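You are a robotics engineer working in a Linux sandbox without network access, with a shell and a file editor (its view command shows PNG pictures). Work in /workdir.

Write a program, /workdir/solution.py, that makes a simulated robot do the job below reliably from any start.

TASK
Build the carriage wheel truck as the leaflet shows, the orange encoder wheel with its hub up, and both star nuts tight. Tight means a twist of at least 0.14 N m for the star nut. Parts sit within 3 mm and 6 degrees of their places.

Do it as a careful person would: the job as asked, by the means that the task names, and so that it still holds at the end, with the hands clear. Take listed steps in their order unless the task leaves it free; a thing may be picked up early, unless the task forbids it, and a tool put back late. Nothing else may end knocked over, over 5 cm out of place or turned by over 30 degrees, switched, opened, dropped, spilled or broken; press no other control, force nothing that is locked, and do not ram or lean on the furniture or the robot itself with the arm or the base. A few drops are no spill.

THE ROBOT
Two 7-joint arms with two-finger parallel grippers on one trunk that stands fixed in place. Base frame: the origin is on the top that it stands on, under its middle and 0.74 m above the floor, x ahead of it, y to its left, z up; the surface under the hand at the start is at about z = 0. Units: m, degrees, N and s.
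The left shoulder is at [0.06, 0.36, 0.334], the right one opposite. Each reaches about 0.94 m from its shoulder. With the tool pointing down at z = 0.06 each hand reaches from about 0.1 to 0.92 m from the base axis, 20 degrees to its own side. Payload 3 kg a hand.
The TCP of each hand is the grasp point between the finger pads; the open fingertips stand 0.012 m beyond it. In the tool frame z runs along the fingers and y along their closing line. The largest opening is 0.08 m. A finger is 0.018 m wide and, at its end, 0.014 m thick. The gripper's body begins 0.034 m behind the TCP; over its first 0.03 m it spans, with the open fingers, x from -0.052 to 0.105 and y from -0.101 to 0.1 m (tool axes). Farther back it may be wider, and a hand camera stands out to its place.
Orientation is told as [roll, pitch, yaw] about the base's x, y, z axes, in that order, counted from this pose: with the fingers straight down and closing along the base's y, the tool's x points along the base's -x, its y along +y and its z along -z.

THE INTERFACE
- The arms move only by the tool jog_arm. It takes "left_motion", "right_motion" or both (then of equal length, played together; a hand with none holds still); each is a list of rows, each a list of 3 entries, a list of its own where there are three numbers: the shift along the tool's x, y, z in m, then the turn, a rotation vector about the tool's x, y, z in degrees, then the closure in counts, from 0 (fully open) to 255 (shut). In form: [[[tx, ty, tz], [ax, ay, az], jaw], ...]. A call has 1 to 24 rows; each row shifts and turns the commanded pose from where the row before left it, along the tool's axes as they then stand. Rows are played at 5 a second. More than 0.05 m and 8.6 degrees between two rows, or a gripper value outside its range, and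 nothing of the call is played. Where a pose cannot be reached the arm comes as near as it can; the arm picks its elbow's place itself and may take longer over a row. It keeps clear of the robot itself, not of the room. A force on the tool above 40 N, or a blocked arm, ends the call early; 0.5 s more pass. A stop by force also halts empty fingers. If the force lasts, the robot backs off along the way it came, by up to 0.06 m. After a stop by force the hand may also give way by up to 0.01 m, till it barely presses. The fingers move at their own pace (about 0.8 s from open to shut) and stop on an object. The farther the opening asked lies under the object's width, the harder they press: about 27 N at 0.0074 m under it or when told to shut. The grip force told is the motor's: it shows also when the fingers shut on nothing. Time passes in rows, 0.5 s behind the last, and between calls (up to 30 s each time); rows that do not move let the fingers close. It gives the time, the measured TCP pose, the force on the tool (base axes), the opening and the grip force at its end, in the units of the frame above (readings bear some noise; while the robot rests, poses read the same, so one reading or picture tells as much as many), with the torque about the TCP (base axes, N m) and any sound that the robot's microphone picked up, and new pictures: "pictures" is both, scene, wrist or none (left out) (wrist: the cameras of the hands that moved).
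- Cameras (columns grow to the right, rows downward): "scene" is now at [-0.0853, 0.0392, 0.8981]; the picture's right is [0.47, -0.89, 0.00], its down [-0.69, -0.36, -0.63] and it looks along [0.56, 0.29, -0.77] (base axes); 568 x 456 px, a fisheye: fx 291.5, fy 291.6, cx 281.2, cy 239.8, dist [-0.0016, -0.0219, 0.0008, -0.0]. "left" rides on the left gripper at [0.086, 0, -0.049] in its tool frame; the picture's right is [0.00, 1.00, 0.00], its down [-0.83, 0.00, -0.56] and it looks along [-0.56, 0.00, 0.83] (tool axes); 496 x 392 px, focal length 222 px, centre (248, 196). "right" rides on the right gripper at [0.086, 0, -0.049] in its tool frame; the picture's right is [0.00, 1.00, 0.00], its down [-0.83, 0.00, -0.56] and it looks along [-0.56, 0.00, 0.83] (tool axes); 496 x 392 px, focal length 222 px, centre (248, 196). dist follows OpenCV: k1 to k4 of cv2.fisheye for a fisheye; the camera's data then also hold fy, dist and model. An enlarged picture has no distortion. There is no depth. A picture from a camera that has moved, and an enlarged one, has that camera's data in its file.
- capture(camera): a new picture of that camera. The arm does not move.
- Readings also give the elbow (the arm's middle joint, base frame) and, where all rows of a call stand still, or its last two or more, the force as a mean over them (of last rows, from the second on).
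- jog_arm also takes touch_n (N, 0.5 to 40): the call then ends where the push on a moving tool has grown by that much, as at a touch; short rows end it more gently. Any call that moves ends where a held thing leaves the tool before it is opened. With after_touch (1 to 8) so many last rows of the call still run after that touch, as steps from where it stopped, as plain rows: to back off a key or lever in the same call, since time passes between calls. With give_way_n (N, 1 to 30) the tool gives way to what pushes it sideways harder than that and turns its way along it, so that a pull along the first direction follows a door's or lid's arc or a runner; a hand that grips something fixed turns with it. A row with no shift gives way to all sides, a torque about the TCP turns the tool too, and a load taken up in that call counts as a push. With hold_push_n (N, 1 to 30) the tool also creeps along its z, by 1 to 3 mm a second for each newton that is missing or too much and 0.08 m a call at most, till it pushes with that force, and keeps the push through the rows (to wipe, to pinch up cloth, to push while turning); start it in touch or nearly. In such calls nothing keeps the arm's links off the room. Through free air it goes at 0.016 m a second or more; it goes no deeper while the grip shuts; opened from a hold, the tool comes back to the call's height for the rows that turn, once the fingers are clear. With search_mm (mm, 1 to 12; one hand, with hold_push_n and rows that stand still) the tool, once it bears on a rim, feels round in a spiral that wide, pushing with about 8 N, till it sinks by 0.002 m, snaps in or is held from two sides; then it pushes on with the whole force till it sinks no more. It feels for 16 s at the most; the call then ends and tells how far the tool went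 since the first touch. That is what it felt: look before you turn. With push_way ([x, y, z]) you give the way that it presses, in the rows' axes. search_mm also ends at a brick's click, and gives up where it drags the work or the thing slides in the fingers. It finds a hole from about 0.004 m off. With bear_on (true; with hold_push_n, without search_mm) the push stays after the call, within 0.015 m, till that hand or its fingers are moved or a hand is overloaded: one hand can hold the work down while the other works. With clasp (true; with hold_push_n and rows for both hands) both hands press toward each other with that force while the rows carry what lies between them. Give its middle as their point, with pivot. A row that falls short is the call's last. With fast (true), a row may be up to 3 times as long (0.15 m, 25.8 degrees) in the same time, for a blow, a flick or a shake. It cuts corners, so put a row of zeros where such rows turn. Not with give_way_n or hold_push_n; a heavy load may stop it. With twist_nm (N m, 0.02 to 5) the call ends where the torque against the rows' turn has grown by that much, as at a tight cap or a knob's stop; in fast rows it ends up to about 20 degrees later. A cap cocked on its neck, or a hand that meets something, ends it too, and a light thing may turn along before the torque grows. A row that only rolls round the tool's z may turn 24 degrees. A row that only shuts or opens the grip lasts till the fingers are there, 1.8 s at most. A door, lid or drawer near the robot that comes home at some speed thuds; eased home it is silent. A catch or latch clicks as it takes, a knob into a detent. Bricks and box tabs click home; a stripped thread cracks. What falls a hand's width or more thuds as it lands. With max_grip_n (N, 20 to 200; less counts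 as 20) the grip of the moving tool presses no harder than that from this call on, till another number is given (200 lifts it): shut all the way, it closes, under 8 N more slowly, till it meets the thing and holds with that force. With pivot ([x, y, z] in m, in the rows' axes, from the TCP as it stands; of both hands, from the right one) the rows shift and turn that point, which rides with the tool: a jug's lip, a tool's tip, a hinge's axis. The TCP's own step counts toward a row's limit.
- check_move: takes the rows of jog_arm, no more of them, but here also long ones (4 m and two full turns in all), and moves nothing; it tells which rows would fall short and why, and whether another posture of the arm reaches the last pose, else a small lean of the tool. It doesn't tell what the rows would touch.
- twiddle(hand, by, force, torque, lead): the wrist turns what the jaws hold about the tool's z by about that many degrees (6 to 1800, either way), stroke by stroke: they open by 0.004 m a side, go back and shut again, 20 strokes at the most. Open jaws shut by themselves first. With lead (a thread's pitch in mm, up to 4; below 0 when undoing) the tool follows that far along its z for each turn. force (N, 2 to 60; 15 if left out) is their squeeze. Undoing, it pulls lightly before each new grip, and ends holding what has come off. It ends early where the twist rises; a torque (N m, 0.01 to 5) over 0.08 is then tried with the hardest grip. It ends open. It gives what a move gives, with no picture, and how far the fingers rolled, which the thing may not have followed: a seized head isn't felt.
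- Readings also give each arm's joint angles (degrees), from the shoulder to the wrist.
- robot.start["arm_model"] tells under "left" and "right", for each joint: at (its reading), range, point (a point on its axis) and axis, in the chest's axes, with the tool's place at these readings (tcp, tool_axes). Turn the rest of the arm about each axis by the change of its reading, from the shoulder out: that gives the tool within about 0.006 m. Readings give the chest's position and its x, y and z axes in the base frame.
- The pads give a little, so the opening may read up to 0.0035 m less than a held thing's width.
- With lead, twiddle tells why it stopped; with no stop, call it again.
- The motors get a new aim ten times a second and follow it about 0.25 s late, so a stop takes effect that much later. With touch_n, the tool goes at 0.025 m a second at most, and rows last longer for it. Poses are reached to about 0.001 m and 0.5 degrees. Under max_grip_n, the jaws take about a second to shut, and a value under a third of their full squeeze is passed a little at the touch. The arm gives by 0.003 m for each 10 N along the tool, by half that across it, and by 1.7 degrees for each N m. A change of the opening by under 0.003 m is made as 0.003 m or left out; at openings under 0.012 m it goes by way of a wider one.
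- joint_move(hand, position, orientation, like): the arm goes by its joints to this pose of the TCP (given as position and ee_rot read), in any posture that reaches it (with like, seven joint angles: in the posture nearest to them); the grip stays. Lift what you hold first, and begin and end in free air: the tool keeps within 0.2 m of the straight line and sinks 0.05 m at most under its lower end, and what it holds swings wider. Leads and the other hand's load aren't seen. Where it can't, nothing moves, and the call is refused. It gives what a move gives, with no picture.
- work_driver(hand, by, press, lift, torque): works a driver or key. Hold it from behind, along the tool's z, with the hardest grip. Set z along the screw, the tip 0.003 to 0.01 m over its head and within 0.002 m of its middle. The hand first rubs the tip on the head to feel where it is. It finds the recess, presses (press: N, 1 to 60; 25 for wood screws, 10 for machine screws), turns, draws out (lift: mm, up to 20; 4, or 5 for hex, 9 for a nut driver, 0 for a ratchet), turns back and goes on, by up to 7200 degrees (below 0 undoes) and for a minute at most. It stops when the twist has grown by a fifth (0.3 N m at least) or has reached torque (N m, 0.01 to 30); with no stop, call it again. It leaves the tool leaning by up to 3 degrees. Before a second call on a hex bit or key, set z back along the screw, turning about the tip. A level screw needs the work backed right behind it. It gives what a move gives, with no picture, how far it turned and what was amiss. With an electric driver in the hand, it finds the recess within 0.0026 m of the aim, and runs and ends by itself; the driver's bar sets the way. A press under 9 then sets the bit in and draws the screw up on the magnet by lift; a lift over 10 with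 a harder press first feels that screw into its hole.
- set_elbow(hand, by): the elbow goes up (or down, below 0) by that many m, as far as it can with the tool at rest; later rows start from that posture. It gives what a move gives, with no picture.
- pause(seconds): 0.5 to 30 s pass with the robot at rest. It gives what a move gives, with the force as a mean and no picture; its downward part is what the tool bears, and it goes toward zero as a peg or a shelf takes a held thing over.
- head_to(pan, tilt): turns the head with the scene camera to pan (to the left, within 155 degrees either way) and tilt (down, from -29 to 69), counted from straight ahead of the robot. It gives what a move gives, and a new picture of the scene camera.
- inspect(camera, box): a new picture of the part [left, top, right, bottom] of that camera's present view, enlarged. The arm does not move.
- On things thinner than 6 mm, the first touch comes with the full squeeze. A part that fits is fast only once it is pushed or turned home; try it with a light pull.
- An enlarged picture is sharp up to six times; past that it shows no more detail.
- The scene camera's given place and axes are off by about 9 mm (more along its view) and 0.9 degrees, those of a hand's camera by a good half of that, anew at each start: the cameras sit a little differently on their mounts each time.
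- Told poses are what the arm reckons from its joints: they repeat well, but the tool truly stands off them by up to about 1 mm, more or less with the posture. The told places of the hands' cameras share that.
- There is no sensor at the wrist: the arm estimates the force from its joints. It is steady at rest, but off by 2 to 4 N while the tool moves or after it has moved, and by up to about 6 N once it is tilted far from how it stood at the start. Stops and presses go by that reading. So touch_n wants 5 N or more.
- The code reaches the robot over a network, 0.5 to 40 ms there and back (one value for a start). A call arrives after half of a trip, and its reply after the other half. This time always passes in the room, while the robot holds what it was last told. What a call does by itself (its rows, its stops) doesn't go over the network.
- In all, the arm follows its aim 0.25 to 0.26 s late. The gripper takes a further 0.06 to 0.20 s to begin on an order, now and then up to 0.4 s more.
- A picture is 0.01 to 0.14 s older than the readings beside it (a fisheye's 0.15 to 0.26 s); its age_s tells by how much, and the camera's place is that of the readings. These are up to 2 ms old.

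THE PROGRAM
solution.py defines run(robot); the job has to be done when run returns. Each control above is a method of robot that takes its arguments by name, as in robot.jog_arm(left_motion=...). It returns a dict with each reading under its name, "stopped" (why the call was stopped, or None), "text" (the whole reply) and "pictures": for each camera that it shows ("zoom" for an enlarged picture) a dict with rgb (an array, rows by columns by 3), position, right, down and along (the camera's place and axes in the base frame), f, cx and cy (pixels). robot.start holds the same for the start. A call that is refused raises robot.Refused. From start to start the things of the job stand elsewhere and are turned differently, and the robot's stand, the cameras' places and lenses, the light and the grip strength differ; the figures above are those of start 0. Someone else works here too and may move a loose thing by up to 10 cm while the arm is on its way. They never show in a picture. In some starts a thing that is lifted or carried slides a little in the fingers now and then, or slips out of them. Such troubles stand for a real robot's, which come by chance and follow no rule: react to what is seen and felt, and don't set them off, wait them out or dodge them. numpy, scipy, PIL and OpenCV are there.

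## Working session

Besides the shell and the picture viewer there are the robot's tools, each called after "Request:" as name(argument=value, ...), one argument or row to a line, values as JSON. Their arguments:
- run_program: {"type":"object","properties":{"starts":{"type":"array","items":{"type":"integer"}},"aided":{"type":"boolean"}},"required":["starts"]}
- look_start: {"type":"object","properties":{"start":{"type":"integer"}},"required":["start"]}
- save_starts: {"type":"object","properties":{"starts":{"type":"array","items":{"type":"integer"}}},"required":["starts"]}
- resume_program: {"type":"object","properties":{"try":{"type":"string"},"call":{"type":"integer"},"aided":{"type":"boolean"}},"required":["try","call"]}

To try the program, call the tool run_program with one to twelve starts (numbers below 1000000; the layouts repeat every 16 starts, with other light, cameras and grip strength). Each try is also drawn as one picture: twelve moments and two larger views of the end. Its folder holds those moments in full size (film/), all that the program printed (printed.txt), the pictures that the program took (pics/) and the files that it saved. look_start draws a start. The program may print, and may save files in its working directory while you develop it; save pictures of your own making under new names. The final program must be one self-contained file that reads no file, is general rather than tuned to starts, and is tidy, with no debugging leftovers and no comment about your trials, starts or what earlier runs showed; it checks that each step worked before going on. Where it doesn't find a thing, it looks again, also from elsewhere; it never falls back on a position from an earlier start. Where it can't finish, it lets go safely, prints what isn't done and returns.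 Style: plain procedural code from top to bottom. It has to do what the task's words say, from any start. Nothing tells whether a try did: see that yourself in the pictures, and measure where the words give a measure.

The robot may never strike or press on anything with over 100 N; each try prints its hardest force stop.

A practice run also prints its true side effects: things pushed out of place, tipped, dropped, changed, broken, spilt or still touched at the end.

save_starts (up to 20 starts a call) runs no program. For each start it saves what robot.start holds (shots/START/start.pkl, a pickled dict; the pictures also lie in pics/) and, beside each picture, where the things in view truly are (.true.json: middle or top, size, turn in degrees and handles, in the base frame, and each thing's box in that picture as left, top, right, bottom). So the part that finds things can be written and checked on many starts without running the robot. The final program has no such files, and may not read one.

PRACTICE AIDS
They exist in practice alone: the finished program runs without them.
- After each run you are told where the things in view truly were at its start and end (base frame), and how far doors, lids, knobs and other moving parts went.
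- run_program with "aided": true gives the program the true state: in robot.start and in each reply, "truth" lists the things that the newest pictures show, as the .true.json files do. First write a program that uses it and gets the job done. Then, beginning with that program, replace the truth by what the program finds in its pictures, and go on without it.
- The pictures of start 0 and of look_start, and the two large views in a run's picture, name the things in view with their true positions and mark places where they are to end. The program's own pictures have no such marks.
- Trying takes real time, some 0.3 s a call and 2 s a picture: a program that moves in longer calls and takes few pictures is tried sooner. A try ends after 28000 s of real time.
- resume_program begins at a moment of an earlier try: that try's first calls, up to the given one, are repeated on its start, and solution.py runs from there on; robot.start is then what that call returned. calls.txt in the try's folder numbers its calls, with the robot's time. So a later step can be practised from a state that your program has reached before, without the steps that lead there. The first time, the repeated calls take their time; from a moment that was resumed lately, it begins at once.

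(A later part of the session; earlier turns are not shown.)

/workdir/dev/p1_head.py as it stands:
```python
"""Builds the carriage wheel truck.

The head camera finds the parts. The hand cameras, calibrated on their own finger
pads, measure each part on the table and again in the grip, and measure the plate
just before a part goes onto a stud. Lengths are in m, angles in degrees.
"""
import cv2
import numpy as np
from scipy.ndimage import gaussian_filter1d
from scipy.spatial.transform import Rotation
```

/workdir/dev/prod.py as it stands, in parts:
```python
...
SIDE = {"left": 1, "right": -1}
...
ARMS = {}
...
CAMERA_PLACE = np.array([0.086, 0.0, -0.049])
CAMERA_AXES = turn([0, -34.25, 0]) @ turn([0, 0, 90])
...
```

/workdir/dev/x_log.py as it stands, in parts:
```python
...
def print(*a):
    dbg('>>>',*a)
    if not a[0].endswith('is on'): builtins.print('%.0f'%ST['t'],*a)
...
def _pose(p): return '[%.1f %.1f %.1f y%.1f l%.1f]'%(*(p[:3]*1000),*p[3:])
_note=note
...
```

```bash
cd /workdir/dev; cat p8_job.py; cat x_log.py x_res.py mkd.sh d.sh
```

```text
# ---------------------------------------------------------------- picking and placing

def grasp_height(kind, lean):
    """The TCP's height over a part's underside, with the fingertips just clear."""
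    return KINDS[kind]["shelf"] + 0.002 + 0.012 * np.cos(np.radians(lean)) + 0.009 * abs(np.sin(np.radians(lean)))


def open_width(kind):
    return KINDS[kind]["width"] + 0.012


def seat_cost(hand, seat, lean):
    """How awkward it would be for a hand with this lean to put a part on."""
    place = seat_place(seat)
    yaws = yaws_at(hand, place, 180 if seat["kind"] == "bar" else None, WORLD["plate"][1])
    strains = [strain(hand, pose_of(at(place, max(place[2] + 0.017, 0.047)), yaw, lean)) for yaw in yaws]
    return min(strains + [8]) + 8 * WORLD["failed"].count((seat["stud"], hand, lean))


def grasp_options(hand, part, seat, points, least):
    """Ranked ways to take a part: above it, where it is measured, and round it."""
    kind, ranked = part["kind"], []
    for lean in (0, 15) if kind == "bar" else (0, 15, 30, 45):
        yaws = yaws_at(hand, part["place"], 180 if kind == "bar" else None, part["yaw"])
        grasps = [pose_of(at(part["place"], grasp_height(kind, lean)), yaw, lean) for yaw in yaws]
        options = [[raised(backed(grasp, 0.06)), backed(grasp, 0.06), grasp] for grasp in grasps]
        later = seat_cost(hand, seat, lean)
        ranked += [(cost + later, poses) for cost, poses in rank(hand, options, open_width(kind), points, least)]
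    return sorted(ranked, key=lambda option: option[0])


def slide_goals(part, seat, points):
    """Nearby spots to which the bar can slide freely, and where a hand fits round it."""
    low, box = points[points[:, 2] < 0.03] * [1, 1, 0], kind_corners("bar", 0, np.eye(3))[None, [0, -1]]
    start = pose_of(at(part["place"], 0), part["yaw"])

    def room(pose):
        return gap((low - pose[:3]) @ turn([0, 0, pose[3]]), box)

    grid = np.arange(-0.24, 0.25, 0.02)
    ways = [pose_of((x, y, 0), spin) for x in grid for y in grid for spin in range(-45, 46, 15)]
    least = min(0.012, room(start) - 0.001)
    for way in sorted(ways, key=lambda way: np.linalg.norm(way[:4] * [1, 1, 0, 0.002])):
        goal = start + way
        if room(goal) > 0.015 and clearance([raised(goal, 0.014), raised(goal, 0.014) + pose_of((0, 0, 0), 180)], 0.038, points) > 0.015:
            if min(room(pose) for pose in steps(start, [goal], 0.015, 8)) > least:
                moved = dict(part, place=goal[:3], yaw=goal[3])
                if any(cost < 4 for hand in ARMS for cost, _ in grasp_options(hand, moved, seat, points, 0.022)):
                    yield way


def slide_bar(robot, part, seat):
    """Slides the bar under the fingertips, out of a place that is too narrow for the hand."""
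    points, choices = obstacles(but=part), []
    for count, way in zip(range(25), slide_goals(part, seat, points)):
        for hand in ARMS:
            presses = [pose_of(at(part["place"], 0.008 + grasp_height("bar", lean)), yaw, lean)
                       for lean in (0, 15, 30) for yaw in yaws_at(hand, part["place"], 180, part["yaw"] + 90)]
            options = [[raised(press), press, press + way] for press in presses]
            choices += [(cost + 0.05 * count + 0.3 * ARMS[hand]["parked"], hand, poses)
                        for cost, poses in rank(hand, options, 0.06, points, 0.006)]
    for hand in sorted(ARMS, key=lambda hand: min([cost for cost, side, _ in choices if side == hand] + [np.inf])):
        ranked = sorted(((cost, poses) for cost, side, poses in choices if side == hand), key=lambda option: option[0])
        if not ranked:
            continue
        use(robot, hand)
        set_jaws(robot, hand, 0.06)
        poses = go_to_best(robot, hand, ranked)
        if poses:
            settle(robot)
            start = pose_of(at(part["place"], 0), part["yaw"])
            if not see_again(robot, hand, part) or apart(part["place"], start) > 0.02:
                return
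            error = pose_of(at(part["place"] - start[:3], 0), wrap(part["yaw"] - start[3], 180))
            move(robot, hand, raised(poses[1] + error, poses[1][2] + 0.008))
            shift(robot, hand, -0.014 * UP, touch_n=7)
            arm = ARMS[hand]
            path = steps(arm["pose"], [raised(poses[2], arm["pose"][2])], max(0.004, apart(poses[2], arm["pose"]) / 23), 3)
            jog(robot, hand, rows_through(hand, path), hold_push_n=12, push_way=(-UP @ arm["axes"]).tolist())
            part.update(place=at(arm["place"], 0), yaw=part["yaw"] + arm["pose"][3] - (poses[1] + error)[3])
            move(robot, hand, raised(arm["pose"]))
            return
    raise Trouble("the bar cannot be slid clear")


def likely_parts(kind):
    """The loose parts of a kind, no more of them than are still wanted."""
    wanted = sum(seat["kind"] == kind and not seat["filled"] for seat in WORLD["seats"])
    return sorted((part for part in WORLD["loose"] if part["kind"] == kind), key=lambda part: -part["score"])[:wanted]


def go_over_part(robot, seat):
    """Takes a hand over a part for this seat. Returns the hand, the part and the poses that take it."""
    kind = seat["kind"]
    for _ in range(3):
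        if not likely_parts(kind):
            survey(robot)
        if not likely_parts(kind):
            look_about(robot, kind)
        choices = []
        for part in likely_parts(kind):
            for hand in ARMS:
                ranked = grasp_options(hand, part, seat, obstacles(but=part), 0.012 if kind == "bar" else 0.002)
                if ranked:
                    choices.append((ranked[0][0] + 0.3 * ARMS[hand]["parked"], hand, part, ranked))
        for _, hand, part, ranked in sorted(choices, key=lambda choice: choice[0]):
            use(robot, hand)
            set_jaws(robot, hand, open_width(kind))
            poses = go_to_best(robot, hand, ranked)
            if poses:
                return hand, part, poses
        if kind != "bar" or not likely_parts(kind):
            break
        slide_bar(robot, likely_parts(kind)[0], seat)
    WORLD["loose"] = [part for part in WORLD["loose"] if part["kind"] != kind]
    raise Trouble(f"no {kind} was found in reach")


def pick(robot, seat):
    """Picks up a part for this seat. Returns the hand that holds it."""
    kind = seat["kind"]
    for _ in range(4):
        hand, part, (above, near, grasp) = go_over_part(robot, seat)
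        settle(robot)
        if see_again(robot, hand, part) and apart(part["place"], grasp) < 0.025:
            yaw = grasp[3] + wrap(part["yaw"] - grasp[3], 180) * (kind == "bar")
            grasp = pose_of(at(part["place"], grasp[2]), yaw, grasp[4])
            if rank(hand, [[backed(grasp, 0.06), grasp]], open_width(kind), obstacles(but=part)):
                break
    else:
        raise Trouble(f"no {kind} was where it had been seen")
    arm = ARMS[hand]
    move(robot, hand, backed(grasp, 0.06))
    move(robot, hand, backed(grasp, 0.035))
    settle(robot)
    if not see_part(robot, hand, part, 0.003):
        raise Trouble(f"the {kind} is no longer there")
    offset = (grasp[2] * UP - 0.035 * tool_axes(*grasp[3:])[:, 2])
    aim(robot, hand, np.zeros(3), part["place"] + offset, 0.0006)
    shift(robot, hand, part["place"] + grasp[2] * UP - arm["place"], touch_n=9)
    if arm["place"][2] > part["place"][2] + grasp[2] + 0.003:
        raise Trouble(f"the fingers met something over the {kind}")
    set_jaws(robot, hand, 0.0)
    settle(robot)
    forget(part)
    spin = part["yaw"] if kind == "nut" else arm["pose"][3]
    arm["held"] = dict(kind=kind, place=(part["place"] - arm["place"]) @ arm["axes"] * [1, 0, 1],
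                       axes=arm["axes"].T @ turn([0, 0, spin]), share=0.6)
    if not see_held(robot, hand):
        raise Trouble(f"the {kind} is not gripped as it should be")
    away = part["place"] / np.linalg.norm(part["place"]) * (0.025 if kind == "bar" and apart(grasp, (0, 0)) < 0.2 else 0)
    move(robot, hand, pose_of(backed(grasp, 0.03)[:3] + away, *grasp[3:]), pose_of(above[:3] + away, *above[3:]))
    return hand


def holding_pose(held, place, yaw):
    """The pose that holds the part upright with its underside at a place."""
    lean = upright_lean(held)
    return pose_of(place - tool_axes(yaw, lean) @ held["place"], yaw, lean)


def seat_options(hand, seat):
    """Ranked ways to put the held part on: above the stud, and as far down as the hand's body lets it go."""
    held, place = ARMS[hand]["held"], seat_place(seat)
    skew = bearing(tool_axes(0, upright_lean(held)) @ held["axes"][:, 0])
    options = []
    for yaw in yaws_at(hand, place, 180 if seat["kind"] == "bar" else None, WORLD["plate"][1] - skew):
        down = holding_pose(held, place + 0.003 * UP, yaw)
        options.append([raised(down), raised(down, max(down[2], STUD_TOP - 0.029))])
    return rank(hand, options, ARMS[hand]["opening"] + 0.006, obstacles())


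def underside(hand):
    arm = ARMS[hand]
    return arm["place"] + arm["axes"] @ arm["held"]["place"]


def hover(robot, hand, place, yaw):
    """Holds the part upright and still at a place, however it has come to sit in the fingers."""
    held = ARMS[hand]["held"]
    for attempt in range(4):
        before = held["place"], upright_lean(held)
        settle(robot)
        if not see_held(robot, hand):
            break
        if attempt and np.linalg.norm(held["place"] - before[0]) < 0.002 and abs(upright_lean(held) - before[1]) < 2:
            return
        if held["kind"] == "bar":
            yaw += wrap(WORLD["plate"][1] - bearing(tool_axes(yaw, upright_lean(held)) @ held["axes"][:, 0]), 180)
        move(robot, hand, holding_pose(held, place, yaw))
    raise Trouble(f"the {held['kind']} has slid too far in the fingers")


def lower(robot, hand, z):
    """Lowers the tool to a height, with light pushes for as long as they get it farther."""
    arm, before = ARMS[hand], np.inf
    while z + 0.001 < arm["place"][2] < before - 0.0007:
        before = arm["place"][2]
        shift(robot, hand, (z - before) * UP, touch_n=10)


def thread_on(robot, hand, seat):
    """Brings the held part down over its stud. Where it meets the tip, it tries beside that spot."""
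    arm, held = ARMS[hand], ARMS[hand]["held"]
    poses = go_to_best(robot, hand, seat_options(hand, seat))
    if not poses:
        WORLD["failed"].append((seat["stud"], hand, 15 * round(upright_lean(held) / 15)))
        raise Trouble("the stud is out of reach with this grip")
    tip = seat_place(dict(seat, z=PIN_TOP if seat["kind"] == "encoder" else STUD_TOP))
    for offset in ((0, 0), (1, 0), (-1, 0), (0.5, 1), (-0.5, -1), (-0.5, 1), (0.5, -1), (2, 0), (-2, 0)):
        hover(robot, hand, tip + 0.008 * UP, poses[0][3])
        if not plate_stays(robot, hand):
            return False
        if seat["kind"] == "bar":
            level_bar(robot, hand)
        aim(robot, hand, held["place"], tip + turn([0, 0, poses[0][3]]) @ (0.0015 * at(offset, 2)), 0.0003)
        lean = upright_lean(held)
        lower(robot, hand, arm["place"][2] - 0.010)
        settle(robot)
        seen = see_held(robot, hand)
        if seen and underside(hand)[2] < tip[2] - 0.004 and abs(upright_lean(held) - lean) < 3:
            if seat["kind"] != "nut":
                lower(robot, hand, poses[1][2])
            return True
        shift(robot, hand, 0.014 * UP)
    return False


def level_bar(robot, hand):
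    """Turns the held bar level and along the plate by small corrections."""
    arm = ARMS[hand]
    for _ in range(5):
        along = arm["axes"] @ arm["held"]["axes"][:, 0]
        miss = wrap(WORLD["plate"][1] - bearing(along), 180) * UP + np.degrees(along[2]) * np.cross(UP, along)
        if abs(miss[2]) < 0.2 and np.hypot(*miss[:2]) < 0.6:
            break
        jog(robot, hand, [[[0, 0, 0], (0.7 * np.clip(miss, -4, 4) @ arm["axes"]).tolist(), arm["jaw"]]])
        settle(robot)


def let_go(robot, hand):
    """Opens the fingers a little and rises."""
    arm = ARMS[hand]
    set_jaws(robot, hand, KINDS[arm["held"]["kind"]]["width"] + 0.008)
    arm["held"] = None
    move(robot, hand, raised(arm["pose"]))


def put_on(robot, hand, seat):
    """Puts the held part on its stud."""
    for _ in range(3):
        see_plate(robot, hand)
        check_grip(hand)
        if thread_on(robot, hand, seat):
            let_go(robot, hand)
            seat["filled"] = True
            return
        move(robot, hand, raised(ARMS[hand]["pose"]))
    raise Trouble(f"the {seat['kind']} does not go on")


def put_down(robot, hand):
    """Stands the held part on a free spot of the table."""
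    arm, held, points = ARMS[hand], ARMS[hand]["held"], obstacles()
    size = KINDS[held["kind"]]["half"][0]
    spots = [np.array([x, y, 0]) for x in np.arange(0.15, 0.5, 0.03) for y in np.arange(-0.3, 0.31, 0.03)]
    spots.sort(key=lambda spot: apart(spot, (0.33, 0.05 * SIDE[hand])) * 0.25
               - min(0.08, np.hypot(*(points[:, :2] - spot[:2]).T).min() - size))
    for spot in spots[:12]:
        options = [holding_pose(held, spot, yaw) for yaw in yaws_at(hand, spot)]
        options = [[raised(pose), pose] for pose in options if clearance([pose], 0.08, points, held) > 0.008]
        poses = go_to_best(robot, hand, rank(hand, options, open_width(held["kind"]), points))
        if poses:
            move(robot, hand, raised(poses[1], poses[1][2] + 0.02))
            shift(robot, hand, -0.026 * UP, touch_n=7)
            WORLD["loose"].append(dict(kind=held["kind"], place=spot, score=2.0, yaw=bearing(arm["axes"] @ held["axes"][:, 0])))
            return let_go(robot, hand)
    raise Trouble("there is no free spot")


def recover(robot):
    """After trouble: nothing in the fingers, and the hands above everything."""
    for hand, arm in ARMS.items():
        if not arm["parked"]:
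            held = arm["held"]
            on_table = held and underside(hand)[2] < 0.004
            if held and (on_table or arm["opening"] < 0.004):
                set_jaws(robot, hand, open_width(held["kind"]))
                arm["held"] = None
            if arm["place"][2] < TRAVEL_Z - 0.005:
                move(robot, hand, raised(backed(arm["pose"], 0.06 * (arm["place"][2] < 0.04))))
            if arm["held"]:
                put_down(robot, hand)


# ---------------------------------------------------------------- the nuts

def tighten(robot, seat):
    """Runs a nut down its stud until it is tight."""
    def options(hand):
        place = seat_place(seat)
        poses = [pose_of(place + grasp_height("nut", 0) * UP, yaw) for yaw in yaws_at(hand, place)]
        return rank(hand, [[raised(pose), pose] for pose in poses], open_width("nut"), obstacles())

    for hand in sorted(ARMS, key=lambda hand: min([cost for cost, _ in options(hand)] + [99]) + 0.3 * ARMS[hand]["parked"]):
        use(robot, hand)
        set_jaws(robot, hand, open_width("nut"))
        see_plate(robot, hand)
        height = see_seat(robot, hand, seat)
        if height is None:
            seat["filled"] = False
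            raise Trouble("the nut is not on its stud")
        poses = go_to_best(robot, hand, options(hand))
        if poses:
            break
    else:
        raise Trouble("the nut is out of reach")
    arm, seated = ARMS[hand], poses[1]
    move(robot, hand, raised(seated, seated[2] + height + 0.02))
    settle(robot)
    aim(robot, hand, np.zeros(3), seated[:3] + (height + 0.018) * UP, 0.0004)
    if not shift(robot, hand, -0.018 * UP, touch_n=9):
        raise Trouble("the fingers met something over the nut")
    stop = None
    while not stop and arm["place"][2] > seated[2] - 0.002:
        stop = note(robot.twiddle(hand=hand, by=720, force=15, torque=0.2, lead=PITCH_MM))["stopped"]
    set_jaws(robot, hand, open_width("nut"))
    move(robot, hand, raised(arm["pose"]))
    see_plate(robot, hand)
    height = see_seat(robot, hand, seat)
    if height is None or height > 0.002:
        raise Trouble("the nut is not down")
    seat["tight"] = True


# ---------------------------------------------------------------- the job

def begin(robot):
    """Parks the arms, finds the things, and corrects the head camera's findings by the plate."""
    for hand in SIDE:
        ARMS[hand] = dict(jaw=0, held=None, parked=False, calibrated=False, mount=(CAMERA_PLACE, CAMERA_AXES),
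                          lens=robot.start["pictures"][hand])
    stack = [("spacer", 0.014), ("wheel", 0.024), ("spacer", 0.042)]
    seats = [(kind, stud, z) for kind, z in stack for stud in (-1, 1)]
    seats += [("encoder", 0, 0.026), ("bar", 0, 0.052), ("nut", -1, 0.062), ("nut", 1, 0.062)]
    WORLD.update({"plate": None, "leaflet": None, "loose": [], "failed": [], "head error": np.zeros(3),
                  "seats": [dict(kind=kind, stud=stud, z=z, filled=False, tight=False) for kind, stud, z in seats]})
    note(robot.start)
    for hand in sorted(ARMS, key=lambda hand: -SIDE[hand] * ARMS[hand]["place"][1]):
        high = raised(ARMS[hand]["pose"], 0.4)
        move(robot, hand, high, pose_of((min(high[0], 0.5), *high[1:3]), *high[3:]), park_pose(hand))
        ARMS[hand]["parked"] = True
    survey(robot)
    if WORLD["plate"] is None:
        look_about(robot, "plate")
    if WORLD["plate"] is None:
        raise Trouble("the plate was not found")
    rough = WORLD["plate"][0]
    hand = "left" if rough[1] > 0 else "right"
    use(robot, hand)
    see_plate(robot, hand)
    error = at(WORLD["plate"][0] - rough, 0.0)
    if np.linalg.norm(error) < 0.04:
        WORLD["head error"] = error
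        WORLD["leaflet"] = WORLD["leaflet"] and (WORLD["leaflet"][0] + error, WORLD["leaflet"][1])
        for part in WORLD["loose"]:
            part["place"] = part["place"] + error


def fill(robot, seat):
    """One step of the leaflet."""
    if not seat["filled"]:
        hand = pick(robot, seat)
        put_on(robot, hand, seat)
        if seat["kind"] != "nut":
            see_plate(robot, hand)
            height = see_seat(robot, hand, seat)
            if height is None:
                seat["filled"] = False
                raise Trouble(f"the {seat['kind']} is not on its stud")
    if seat["kind"] == "nut":
        tighten(robot, seat)


def run(robot):
    begin(robot)
    for seat in WORLD["seats"]:
        for attempt in range(8):
            try:
                if attempt:
                    recover(robot)
                fill(robot, seat)
                print(f"{seat['kind']} is on")
                break
            except Trouble as trouble:
                print(f"{seat['kind']}: {trouble}")
        else:
            print("not done")
            return
    for hand in ARMS:
        park(robot, hand)
    print("done")


import pickle,functools,traceback,time,builtins,re
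np.set_printoptions(suppress=True,precision=2,linewidth=220)
LOG=[];CTX=[];DBG=[];ST=dict(t=0,checks=0,truth=[],calls=0)
def dbg(*a): DBG.append('%6.1f #%d '%(ST['t'],ST['calls'])+'  '*len(CTX)+' '.join(str(x) for x in a))
def print(*a):
    dbg('>>>',*a)
    if not a[0].endswith('is on'): builtins.print('%.0f'%ST['t'],*a)
def _ctx(name,after=None,quiet=False):
    f=globals()[name]
    def g(*a,**k):
        if not quiet: dbg(name,*[x if isinstance(x,str) else (x.get('kind'),x.get('stud','')) for x in a if isinstance(x,(str,dict)) and (isinstance(x,str) or 'kind' in x)])
        CTX.append(name)
        try: r=f(*a,**k)
        finally: CTX.pop()
        if after: after(r,*a,**k)
        return r
    globals()[name]=g
def _pose(p): return '[%.1f %.1f %.1f y%.1f l%.1f]'%(*(p[:3]*1000),*p[3:])
_note=note
def note(r):
    ST['t']=r.get('time_s',ST['t']);ST['truth']=r.get('truth') or ST['truth']
    ex=[l for l in r['text'].split('\n') if l and not l.startswith(('left_','right_','chest','head pan','time_s','truth','stops so far')) and 'joints allow' not in l and 'picture' not in l]
    r2=_note(r)
    if ex or r.get('stopped'):
        dbg('!!',r.get('stopped') if r.get('stopped') and not any(r['stopped'] in e for e in ex) else '',[e[:230].replace("; the commanded pose now lies on the row's line, as far along as the tool got",'') for e in ex],[(_pose(a['pose']),a['opening'],r[h+'_force']) for h,a in ARMS.items() if not a['parked']])
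    ST['last']=r
    for h in ARMS: ST['low']=min(ST.get('low',9),r[h+'_elbow'][2])
    return r2
_hv=hand_view
def hand_view(robot,hand,*a,**k):
    v=_hv(robot,hand,*a,**k);arm=ARMS[hand]
    LOG.append(dict(v,tag='/'.join(CTX[-2:]),h=hand,t=ST['t'],mount=arm['mount'],held=arm['held'] and dict(arm['held']),plate=WORLD['plate'],fits=[]));v['id']=len(LOG)-1
    return v
_fp=fit_pose
def fit_pose(sights,*a,**k):
    r=_fp(sights,*a,**k)
    if 'id' in sights[0][0]: LOG[sights[0][0]['id']]['fits'].append(r)
    return r
def _sh(): return 'v%d sh %s'%(len(LOG)-1,' '.join('%.2f'%f[2] for f in LOG[-1]['fits'][-2:]))
for n in ('survey','look_about','pick','put_on','put_down','recover','tighten','search_plate','let_go','thread_on'): _ctx(n)
_ctx('take_stock',lambda r,*a:dbg('stock',len(LOG)-1,' '.join('%s(%.0f,%.0f)%.1f'%(p['kind'][:3],*(p['place'][:2]*1000),p['score']) for p in r)),True)
_ctx('calibrate',lambda r,rb,h:dbg('calibrated',h,(ARMS[h]['mount'][0]-CAMERA_PLACE)*1000,turn_vector(ARMS[h]['mount'][1]@CAMERA_AXES.T),_sh()),True)
_ctx('see_plate',lambda r,rb,h:dbg('plate',h,WORLD['plate'][0]*1000,'%.2f'%WORLD['plate'][1],_sh()),True)
_ctx('see_part',lambda r,rb,h,p,*a:dbg('part',r,p['kind'],p['place']*1000,'%.1f'%p['yaw'],_sh()),True)
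_ctx('see_held',lambda r,rb,h:dbg('held',r,ARMS[h]['held']['place']*1000,'lean %.1f'%upright_lean(ARMS[h]['held']),'skew %.2f'%bearing(tool_axes(0,upright_lean(ARMS[h]['held']))@ARMS[h]['held']['axes'][:,0]),'w',ARMS[h]['opening'],_sh()),True)
_ctx('see_seat',lambda r,rb,h,s:dbg('seat',s['kind'],None if r is None else '%.2f'%(r*1000),'v%d sh %.2f'%(len(LOG)-1,max(f[2] for f in LOG[-1]['fits']))),True)
_ctx('go_to_best',lambda r,rb,h,k:dbg('goto',h,r and _pose(r[-1]),'of',len(k),'checks',ST['checks'],'elbows',[np.round(np.array(ST['last'][x+'_elbow'])*100).astype(int).tolist() for x in ARMS]),True)
_ctx('plate_stays',lambda r,rb,h:dbg('stays',r,(LOG[-1]['fits'][-1][0]-WORLD['plate'][0])@tool_axes(ARMS[h]['pose'][3])*1000,_sh()),True)
_ctx('lower',lambda r,rb,h,z:dbg('lowered',_pose(ARMS[h]['pose']),'to %.1f'%(z*1e3)),True)
_ctx('slide_bar',lambda r,rb,p,s:dbg('slid to',p['place']*1000,p['yaw']))
_ctx('aim',lambda r,rb,h,p,t,tol:dbg('aim',(ARMS[h]['place']+ARMS[h]['axes']@p-t)*1000),True)
class _R:
    def __init__(s,r): s.r=r;s.start=r.start;s.Refused=r.Refused
    def __getattr__(s,n):
        f=getattr(s.r,n)
        def g(**k):
            r=f(**k);ST['calls']+=1
            if n=='twiddle': dbg('twiddle',_pose(ARMS[k['hand']]['pose']),'->',r[k['hand']+'_position'],r[k['hand']+'_moment'])
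            if n=='check_move':
                ST['checks']+=1
                if 'short' in r['text'] and VERBOSE: dbg('chk',r['text'][:230])
            return r
        return g
VERBOSE=False
_run=run
def run(robot):
    t0=time.time()
    try: _run(_R(robot))
    except Exception: DBG.append(traceback.format_exc());raise
    finally:
        builtins.print('real %.0f cpu %.0f pics %d checks %d calls %d elbow %.2f'%(time.time()-t0,time.process_time(),len(LOG),ST['checks'],ST['calls'],ST.get('low',9)))
        for v in LOG: v['rgb']=cv2.imencode('.jpg',v['rgb'],[1,97,cv2.IMWRITE_JPEG_SAMPLING_FACTOR,cv2.IMWRITE_JPEG_SAMPLING_FACTOR_444])[1]
        pickle.dump(LOG,open('log.pkl','wb'));open('dbg.txt','w').write('\n'.join(DBG)+'\n')
_sv=survey
def survey(robot):
    if not ST.get('res'):
        ST['res']=1
        for s in WORLD['seats'][:FILLED]: s['filled']=True
        del WORLD['seats'][UPTO:]
    return _sv(robot)
_run2=run
def run(robot):
    if not all(h in (robot.start.get('pictures') or {}) for h in SIDE):
        robot.start['pictures']={h:robot.capture(camera=h)['pictures'][h] for h in SIDE}
    _run2(robot)
#!/bin/bash
cd /workdir/dev; cat p1_head.py p2_geom.py p3_fit.py p3m_models.py p4_find.py p5_arm.py p6_plan.py p7_look.py p8_job.py > prod.py; cat prod.py x_log.py "$@" > ../solution.py; python3 -m pyflakes prod.py 2>/dev/null; python3 -c "import ast;ast.parse(open('/workdir/solution.py').read())"; wc -l prod.py
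#!/bin/bash
# d.sh run start [from to]
f=/workdir/runs/$(printf %03d $1)_start$2/dbg.txt
grep -v "!!  \['stops so far: [0-9]*, the hardest at [0-9]* N'\]" $f | awk -v a=${3:-0} -v b=${4:-1e9} '$1+0>=a && $1+0<=b || $1 !~ /^[0-9]/' | sed 's/  */ /g; s/the force on the tool changed by as much as was asked/TOUCH/; s/stopped in row/row/' | cut -c1-${W:-200}
```

```bash
cd /workdir/dev; W=260 ./d.sh 20 25 | tail -75
```

```text
 515.4 #535 held True [ 0.27 -0.09 17.76] lean 0.5 skew -99.20 w 0.0309 v106 sh 0.81
 515.4 #536 stays True [ 0.48 -0.17 0.49] v107 sh 0.51
 526.3 #548 aim [0.19 0.22 0.14]
 527.5 #549 !! ['row 3 (right hand): TOUCH'] [('[297.2 -135.5 92.5 y88.4 l0.5]', 0.0309, [1.1, 0.0, -1.1])]
 528.8 #550 !! ['row 2 (right hand): TOUCH'] [('[297.0 -135.7 88.3 y88.4 l0.5]', 0.0309, [2.5, 0.7, 0.4])]
 528.8 #550 lowered [297.0 -135.7 88.3 y88.4 l0.5] to 87.7
 529.8 #552 held True [ 0.61 -0.08 17.69] lean 0.8 skew -97.79 w 0.0309 v108 sh 0.79
 529.8 #552 let_go right
 532.1 #554 tighten ('nut', -1)
 536.7 #557 goto right [344.1 -53.4 135.0 y2.6 l0.0] of 58 checks 64 elbows [[-6, 42, 63], [13, -31, 65]]
 537.7 #559 plate right [292.88 -56.06 0.35] 92.66 v109 sh 0.72 0.72
 537.7 #560 seat nut 8.22 v110 sh 0.84
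 541.4 #562 goto right [296.6 -136.0 79.3 y73.4 l0.0] of 21 checks 65 elbows [[-6, 42, 63], [4, -30, 65]]
 544.9 #566 aim [0.31 0.17 0.44]
 546.5 #568 twiddle [296.5 -136.4 88.3 y73.5 l0.4] -> [0.2778, -0.1353, 0.0818] [-0.17, 0.45, -0.09]
 563.7 #568 !! ['fingers rolled: 121.0', 'strokes: 3', 'stopped: the twist at the wrist rose to the torque asked for'] [('[277.8 -135.3 81.8 y10.0 l0.0]', 0.0478, [3.5, 2.1, -1.1])]
 567.2 #572 goto right [344.0 -53.3 135.0 y2.7 l0.0] of 58 checks 66 elbows [[-6, 42, 63], [13, -31, 65]]
 573.7 #576 goto right [218.1 -50.3 135.0 y170.2 l0.0] of 58 checks 67 elbows [[-6, 42, 63], [2, -31, 66]]
 574.7 #578 plate right [269.64 -58.84 0.69] 80.24 v112 sh 0.53 0.53
 574.7 #579 seat nut 7.83 v113 sh 0.82
 574.7 #579 >>> nut: the nut is not down
 574.7 #579 recover
 574.7 #579 tighten ('nut', -1)
 577.5 #582 goto right [219.1 -50.5 135.0 y170.2 l0.0] of 58 checks 68 elbows [[-6, 42, 63], [2, -31, 66]]
 578.5 #584 plate right [269.33 -58.73 0.55] 80.24 v114 sh 0.53 0.52
 578.5 #585 seat nut 7.80 v115 sh 0.82
 582.9 #587 goto right [255.8 -137.6 79.6 y78.6 l0.0] of 21 checks 69 elbows [[-6, 42, 63], [-1, -30, 65]]
 599.0 #605 aim [-0.27 -0.43 0.05]
 600.5 #607 twiddle [255.7 -136.8 87.1 y78.6 l0.0] -> [0.2524, -0.1397, 0.0854] [0.14, 0.21, -0.15]
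 644.2 #607 !! ['fingers rolled: 720.0', 'strokes: 5'] [('[252.4 -139.7 85.4 y-102.1 l0.2]', 0.0476, [1.9, -0.9, -0.9])]
 644.2 #608 twiddle [252.4 -139.7 85.4 y-102.1 l0.2] -> [0.2504, -0.1391, 0.0822] [-0.06, 0.07, 0.01]
 707.4 #608 !! ['fingers rolled: 720.0', 'strokes: 6'] [('[250.4 -139.1 82.2 y76.9 l-0.7]', 0.0474, [0.3, 1.2, -0.6])]
 707.4 #609 twiddle [250.4 -139.1 82.2 y76.9 l-0.7] -> [0.2506, -0.1399, 0.08] [0.18, 0.34, 0.03]
 760.0 #609 !! ['fingers rolled: 585.0', 'strokes: 6', 'stopped: the twist at the wrist rose to the torque asked for'] [('[250.6 -139.9 80.0 y-20.3 l0.5]', 0.0476, [2.1, 0.3, -0.9])]
 768.4 #614 goto right [218.8 -50.4 135.0 y170.2 l0.0] of 58 checks 70 elbows [[-6, 42, 63], [5, -32, 66]]
 769.5 #616 plate right [266.1 -61.6 0.27] 78.59 v116 sh 0.51 0.51
 769.5 #617 seat nut 0.21 v117 sh 0.74
 769.5 #617 >>> nut is on
 769.5 #617 pick ('nut', 1)
 787.0 #624 goto left [309.8 -323.2 17.0 y-99.9 l0.0] of 55 checks 72 elbows [[22, 12, 48], [2, -34, 66]]
 788.0 #626 stock 118 nut(303,-320)2.2
 788.0 #627 part True nut [ 297.8 -324.16 0.08] 35.3 v119 sh 0.83
 791.5 #631 part True nut [ 297.73 -324.5 0.03] 35.0 v120 sh 0.88
 791.5 #631 aim [-0.23 0.3 -0.43]
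 796.5 #635 held True [-0.6 -0.01 17.62] lean 0.5 skew 135.04 w 0.0306 v121 sh 0.93
 798.3 #637 put_on left ('nut', 1)
 801.3 #639 goto left [319.8 -75.8 135.0 y-11.4 l0.0] of 60 checks 73 elbows [[16, 25, 62], [1, -34, 66]]
 802.4 #641 plate left [265.16 -60.96 0.39] 78.75 v122 sh 0.65 0.65
 802.4 #641 thread_on left ('nut', 1)
 805.7 #643 goto left [280.9 18.0 83.0 y-102.2 l0.5] of 21 checks 74 elbows [[12, 29, 65], [1, -34, 66]]
 806.8 #645 held True [-0.47 0. 17.57] lean 0.6 skew 135.22 w 0.0306 v123 sh 0.91
 808.7 #648 held True [-0.41 0. 17.53] lean 0.6 skew 135.18 w 0.0306 v124 sh 0.90
 808.7 #649 stays True [ 0.48 0.49 -0.12] v125 sh 0.42
 817.7 #659 aim [ 0.29 0.01 -0.43]
 819.1 #660 !! ['row 3 (left hand): TOUCH'] [('[280.9 17.8 87.7 y-102.4 l0.8]', 0.0304, [-0.1, 0.8, 1.6])]
 819.9 #661 lowered [280.9 17.8 87.7 y-102.4 l0.8] to 86.5
 820.9 #663 held True [-0.24 0. 17.34] lean 1.2 skew 135.05 w 0.0304 v126 sh 0.89
 820.9 #663 let_go left
 822.7 #665 tighten ('nut', 1)
 827.3 #668 goto left [318.9 -75.0 135.0 y-11.3 l0.0] of 60 checks 75 elbows [[16, 25, 62], [1, -34, 66]]
 828.4 #670 plate left [264.98 -60.6 0.37] 78.89 v127 sh 0.67 0.67
 828.4 #671 seat nut 7.73 v128 sh 0.87
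 832.3 #673 goto left [280.4 17.9 79.4 y-87.2 l0.0] of 21 checks 76 elbows [[11, 29, 65], [1, -34, 66]]
 835.9 #677 aim [-0.3 -0. 0.7]
 837.4 #679 twiddle [280.2 18.4 87.9 y-87.2 l0.1] -> [0.2801, 0.0179, 0.0858] [-0.03, 0.18, -0.01]
 880.6 #679 !! ['fingers rolled: 720.0', 'strokes: 5'] [('[280.1 17.9 85.8 y-267.3 l-0.5]', 0.0483, [1.9, -0.1, 0.5])]
 880.6 #680 twiddle [280.1 17.9 85.8 y-267.3 l-0.5] -> [0.28, 0.0178, 0.0832] [-0.09, 0.19, 0.02]
 934.3 #680 !! ['fingers rolled: 720.0', 'strokes: 5'] [('[280.0 17.8 83.2 y-267.8 l-0.5]', 0.0479, [0.2, 0.0, -0.1])]
 934.3 #681 twiddle [280.0 17.8 83.2 y-267.8 l-0.5] -> [0.2792, 0.0182, 0.0814] [0.1, 0.04, -0.09]
 995.8 #681 !! ['fingers rolled: 678.0', 'strokes: 6', 'stopped: the twist at the wrist rose to the torque asked for'] [('[279.2 18.2 81.4 y-209.4 l0.4]', 0.0476, [0.1, -0.5, -0.6])]
1004.4 #686 goto left [318.8 -74.5 135.0 y-11.1 l0.0] of 60 checks 77 elbows [[17, 25, 62], [1, -34, 66]]
1005.5 #688 plate left [263.87 -60.01 0.53] 79.40 v129 sh 0.67 0.67
1005.5 #689 seat nut -0.09 v130 sh 0.72
1005.5 #689 >>> nut is on
1012.2 #692 >>> done
```

```bash
cd /workdir/dev; ls ../runs/020_start25 ../runs/020_start25/film; grep -n twiddle ../runs/020_start25/calls.txt | head -20; cat layouts.json | head -c 1500
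```

```text
../runs/020_start25:
calls.txt
dbg.txt
film
film.png
log.pkl
pics
printed.txt
solution.py

../runs/020_start25/film:
00_0s.png
01_33s.png
02_67s.png
03_102s.png
04_147s.png
05_204s.png
06_313s.png
07_431s.png
08_564s.png
09_707s.png
10_881s.png
11_1012s.png
568:568 563.7 s twiddle
607:607 644.2 s twiddle
608:608 707.4 s twiddle
609:609 760.0 s twiddle
679:679 880.6 s twiddle
680:680 934.3 s twiddle
681:681 995.8 s twiddle
{"0": [{"name": "truck plate", "centre": [0.318, 0.087, 0.038], "size": [0.24, 0.08, 0.076], "yaw": -88.0, "tilt": 0, "foot_top_z": [0.0, 0.076]}, {"name": "grooved wheel", "centre": [0.435, 0.226, 0.009], "size": [0.052, 0.052, 0.018], "yaw": 141.0, "tilt": 0, "foot_top_z": [0.0, 0.018]}, {"name": "brass spacer", "centre": [0.501, -0.175, 0.005], "size": [0.018, 0.018, 0.01], "yaw": -76.0, "tilt": 0, "foot_top_z": [0.0, 0.01], "box": [273, 41, 289, 59]}, {"name": "grooved wheel", "centre": [0.3, -0.136, 0.009], "size": [0.052, 0.052, 0.018], "yaw": -40.0, "tilt": 0, "foot_top_z": [0.0, 0.018]}, {"name": "encoder wheel", "centre": [0.282, -0.368, 0.013], "size": [0.037, 0.037, 0.025], "yaw": 124.0, "tilt": 0, "foot_top_z": [0.0, 0.025]}, {"name": "keeper bar", "centre": [0.446, -0.015, 0.005], "size": [0.196, 0.026, 0.01], "yaw": 113.0, "tilt": 0, "foot_top_z": [0.0, 0.01], "box": [339, 0, 440, 44]}, {"name": "star nut", "centre": [0.193, 0.124, 0.008], "size": [0.032, 0.032, 0.016], "yaw": 74.0, "tilt": 0, "foot_top_z": [0.0, 0.016]}, {"name": "star nut", "centre": [0.139, 0.008, 0.008], "size": [0.032, 0.032, 0.016], "yaw": -166.0, "tilt": 0, "foot_top_z": [0.0, 0.016]}, {"name": "brass spacer", "centre": [0.145, 0.07, 0.005], "size": [0.018, 0.018, 0.01], "yaw": 78.0, "tilt": 0, "foot_top_z": [0.0, 0.01]}, {"name": "brass spacer", "centre":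 [0.306, 0.465, 0.005], "size": [0.018, 0.018, 0.01], "yaw": -144.0, "tilt": 0, "foot_top_z": [0.0, 0.01]}, {"name": "brass spacer", "c
```

```bash
cd /workdir/dev; sed -n 560,570p ../runs/020_start25/calls.txt; cat > x_exp.py <<'E'
def show(r,h,tag=''):
    _note(r);a=ARMS[h]
    ex=[l for l in r['text'].split('\n') if l and not l.startswith(('left_','right_','chest','head pan','time_s','truth')) and 'picture' not in l]
    builtins.print(tag,'%.1f'%r['time_s'],_pose(a['pose']),'w%.1f'%(a['opening']*1e3),'gf',r[h+'_finger_force'],'F',r[h+'_force'],'M',r[h+'_moment'],'q',np.round(r[h+'_joint angles']).astype(int).tolist(),[e[:150] for e in ex])
    return r
def init(robot):
    for hand in SIDE: ARMS[hand]=dict(jaw=0,held=None,parked=False,calibrated=False,mount=(CAMERA_PLACE,CAMERA_AXES))
    _note(robot.start)
    for a in ARMS.values(): a['jaw']=int(round(255*(1-a['opening']/0.08)))
E
cat > x_e1.py <<'E'
def run(robot):
    init(robot);h='right';show(robot.start,h)
    builtins.print(robot.start['arm_model'][h] if 'arm_model' in robot.start else '')
    for k in range(3):
        show(robot.twiddle(hand=h,by=720 if k==0 else 100,force=15,torque=0.2,lead=1.25),h,'tw')
        break
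E
./mkd.sh x_exp.py x_e1.py
```

```text
560 537.9 s inspect
561 538.8 s check_move
562 541.4 s jog_arm
563 542.1 s jog_arm
564 543.1 s pause
565 543.9 s jog_arm
566 544.9 s pause
567 546.5 s jog_arm
568 563.7 s twiddle
569 565.0 s jog_arm
570 565.9 s jog_arm
1380 prod.py
```

Request:
resume_program(
  try="020_start25",
  call=567,
)

```text
start 25: the program ran to its end; ended at 564 s after 1 calls; force stops 0; side effects: none; picture: runs/021_start25/film.png
truly, at the start (base frame, m): truck plate middle [0.293, -0.056, 0.038], turned -87.0 degrees; grooved wheel middle [0.4, -0.189, 0.009], turned 63.0 degrees; grooved wheel middle [0.279, -0.496, 0.009], turned 156.0 degrees; encoder wheel middle [0.322, -0.231, 0.013], turned -11.0 degrees; keeper bar middle [0.423, -0.035, 0.005], turned -81.0 degrees; star nut middle [0.331, 0.298, 0.008], turned 11.0 degrees; star nut middle [0.298, -0.325, 0.008], turned 99.0 degrees; leaflet middle [0.614, -0.065, 0.133], turned -75.0 degrees
truly, at the end (base frame, m): truck plate middle [0.269, -0.059, 0.038], turned -100.0 degrees; grooved wheel middle [0.256, -0.137, 0.033], turned 98.0 degrees; grooved wheel middle [0.282, 0.02, 0.033], turned -155.0 degrees; encoder wheel middle [0.269, -0.059, 0.039], turned 78.0 degrees; keeper bar middle [0.269, -0.058, 0.057], turned -100.0 degrees; star nut middle [0.256, -0.137, 0.078], turned -111.0 degrees; leaflet middle [0.614, -0.065, 0.133], turned -75.0 degrees; eyelet bar middle [0.42, 0.85, 0.014], turned -96.0 degrees
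 546.5 [296.4 -136.4 88.2 y73.5 l0.4] w43.9 gf 0.1 F [-0.3, 0.3, 0.0] M [0.03, 0.03, 0.02] q [-10, -3, 56, 169, 10, 13, -37] ["right joints allow a turn about the tool's z of: [190.0, -170.0]"]
{'at': [-10.89, -11.75, 0.51, 141.11, 0.12, 50.64, -10.45], 'range': [[-164.0, 164.0], [-99.0, 99.0], [-164.0, 164.0], [6.0, 174.0], [-164.0, 164.0], [-33.0, 179.0], [-209.0, 119.0]], 'point': [[0.06, -0.36, 0.0], [0.06, -0.36, 0.0], [-0.0032, -0.3479, 0.3094], [0.0763, -0.3624, 0.3262], [0.4197, -0.4257, 0.1464], [0.4197, -0.4257, 0.1464], [0.5062, -0.4417, 0.0394]], 'axis': [[0.0, 0.0, 1.0], [0.1888, 0.982, 0.0], [-0.1999, 0.0384, 0.9791], [0.1803, 0.9836, -0.0018], [0.7603, -0.1405, -0.6342], [0.1816, 0.9834, -0.0002], [-0.0001, -0.0002, -1.0]], 'slides': [False, False, False, False, False, False, False], 'tcp': [0.5062, -0.4417, -0.0606], 'tool_axes': [[-1.0, 0.0003, 0.0001], [0.0003, 1.0, -0.0002], [-0.0001, -0.0002, -1.0]]}
tw 563.7 [277.7 -135.4 81.7 y10.0 l0.0] w47.8 gf 0.1 F [3.5, 2.1, -1.1] M [-0.17, 0.45, -0.09] q [-16, -3, 66, 171, 14, 11, 26] ['fingers rolled: 121.0', 'strokes: 3', 'stopped: the twist at the wrist rose to the torque asked for']
```

```bash
cd /workdir/dev; cat > x_e1.py <<'E'
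def run(robot):
    init(robot);h='right';show(robot.start,h);a=ARMS[h]
    op=int(round(255*(1-0.040/0.08)))
    J=lambda rows,tag,**k: show(robot.jog_arm(**{h+'_motion':rows},**k),h,tag)
    J([[[0,0,0],[0,0,-24],op]]*3,'back')
    stops=0
    for k in range(22):
        J([[[0,0,0],[0,0,0],255]],'shut')
        y0=a['pose'][3]
        r=J([[[0,0,0],[0,0,24],255]]*6,'turn',twist_nm=0.2)
        d=y0-a['pose'][3]
        n=int(np.ceil(abs(d)/24))
        if r['stopped']: stops+=1
        J([[[0,0,0],[0,0,0],op],[[0,0,d/360*0.00125],[0,0,0],op]]+[[[0,0,0],[0,0,-d/n],op]]*n,'back')
        if stops>=3: break
E
./mkd.sh x_exp.py x_e1.py
```

```text
1380 prod.py
```

Request:
resume_program(
  try="020_start25",
  call=567,
)

```text
start 25: the program ran to its end; ended at 598 s after 28 calls; force stops 0; side effects: none; picture: runs/022_start25/film.png
truly, at the start (base frame, m): truck plate middle [0.293, -0.056, 0.038], turned -87.0 degrees; grooved wheel middle [0.4, -0.189, 0.009], turned 63.0 degrees; grooved wheel middle [0.279, -0.496, 0.009], turned 156.0 degrees; encoder wheel middle [0.322, -0.231, 0.013], turned -11.0 degrees; keeper bar middle [0.423, -0.035, 0.005], turned -81.0 degrees; star nut middle [0.331, 0.298, 0.008], turned 11.0 degrees; star nut middle [0.298, -0.325, 0.008], turned 99.0 degrees; leaflet middle [0.614, -0.065, 0.133], turned -75.0 degrees
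truly, at the end (base frame, m): truck plate middle [0.292, -0.057, 0.038], turned -88.0 degrees; grooved wheel middle [0.294, -0.137, 0.033], turned 109.0 degrees; brass spacer middle [0.294, -0.137, 0.047], turned -176.0 degrees; grooved wheel middle [0.289, 0.023, 0.033], turned -143.0 degrees; encoder wheel middle [0.291, -0.057, 0.039], turned 89.0 degrees; keeper bar middle [0.291, -0.056, 0.057], turned -88.0 degrees; star nut middle [0.294, -0.137, 0.074], turned -40.0 degrees; star nut middle [0.298, -0.325, 0.008], turned 99.0 degrees; leaflet middle [0.614, -0.065, 0.133], turned -75.0 degrees; eyelet bar middle [0.42, 0.85, 0.014], turned -96.0 degrees
69, 4, 12, -105] ["right joints allow a turn about the tool's z of: [270.0, -100.0]"]
turn 580.9 [294.3 -136.9 83.9 y2.3 l-0.0] w30.4 gf 35.3 F [1.4, -3.0, -5.5] M [-0.07, 0.28, 0.05] q [-12, -1, 57, 169, 4, 11, 38] ["right joints allow a turn about the tool's z of: [120.0, -240.0]"]
back 584.1 [296.2 -136.0 84.5 y146.4 l-0.1] w40.5 gf 0.1 F [1.9, 0.3, -1.4] M [-0.08, 0.41, -0.01] q [-2, -1, 47, 169, 4, 12, -106] ["right joints allow a turn about the tool's z of: [270.0, -100.0]"]
shut 585.0 [294.8 -137.2 83.9 y146.4 l-0.2] w30.6 gf 35.1 F [-1.8, -4.7, -1.2] M [0.11, 0.28, -0.12] q [-2, -1, 47, 169, 4, 12, -106] ["right joints allow a turn about the tool's z of: [270.0, -100.0]"]
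turn 586.1 [294.5 -137.5 83.9 y117.6 l0.1] w30.6 gf 34.8 F [1.8, -2.6, -0.6] M [0.12, -0.08, -0.01] q [-2, -1, 46, 169, 4, 12, -77] ["right joints allow a turn about the tool's z of: [240.0, -130.0]", 'stopped in row 3 (right hand): the torque grew by the amount asked; the commanded pose is now the measured one']
back 587.6 [294.8 -137.5 83.4 y146.7 l-0.3] w39.6 gf 0.1 F [1.7, 1.8, -0.8] M [-0.2, 0.29, 0.12] q [0, -1, 44, 169, 3, 12, -106] ["right joints allow a turn about the tool's z of: [270.0, -100.0]"]
shut 588.6 [294.9 -137.3 83.5 y146.6 l-0.3] w30.8 gf 34.9 F [1.8, 2.2, -0.6] M [-0.08, 0.15, 0.11] q [0, -1, 44, 169, 3, 12, -106] ["right joints allow a turn about the tool's z of: [270.0, -100.0]"]
turn 590.3 [293.4 -137.0 83.1 y2.3 l0.5] w30.6 gf 35.3 F [-0.7, 2.2, -1.8] M [0.34, 0.39, 0.05] q [-2, -1, 47, 169, 5, 12, 38] ["right joints allow a turn about the tool's z of: [80.0, -240.0]"]
back 593.3 [294.4 -137.2 82.7 y146.9 l-0.2] w39.6 gf 0.0 F [1.5, -0.3, 0.3] M [0.06, 0.15, -0.12] q [4, -1, 40, 169, 2, 12, -105] ["right joints allow a turn about the tool's z of: [220.0, -100.0]"]
shut 594.2 [294.3 -137.2 82.6 y146.8 l-0.2] w30.9 gf 35.1 F [1.3, 0.4, 0.6] M [0.05, 0.17, -0.07] q [4, 0, 40, 169, 2, 12, -105] ["right joints allow a turn about the tool's z of: [220.0, -100.0]"]
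turn 596.1 [293.8 -137.3 82.4 y53.8 l0.5] w30.9 gf 34.8 F [-2.0, 0.8, 4.4] M [-0.02, 0.34, 0.2] q [3, 0, 41, 169, 3, 12, -13] ["right joints allow a turn about the tool's z of: [130.0, -190.0]", 'stopped in row 5 (right hand): the torque grew by the amount asked; the commanded pose is now the measured one']
back 598.1 [294.2 -137.2 81.7 y147.6 l-0.5] w39.9 gf 0.0 F [1.8, 0.6, -0.6] M [0.06, 0.08, 0.06] q [6, 0, 38, 169, 2, 12, -106] ["right joints allow a turn about the tool's z of: [220.0, -100.0]"]
```

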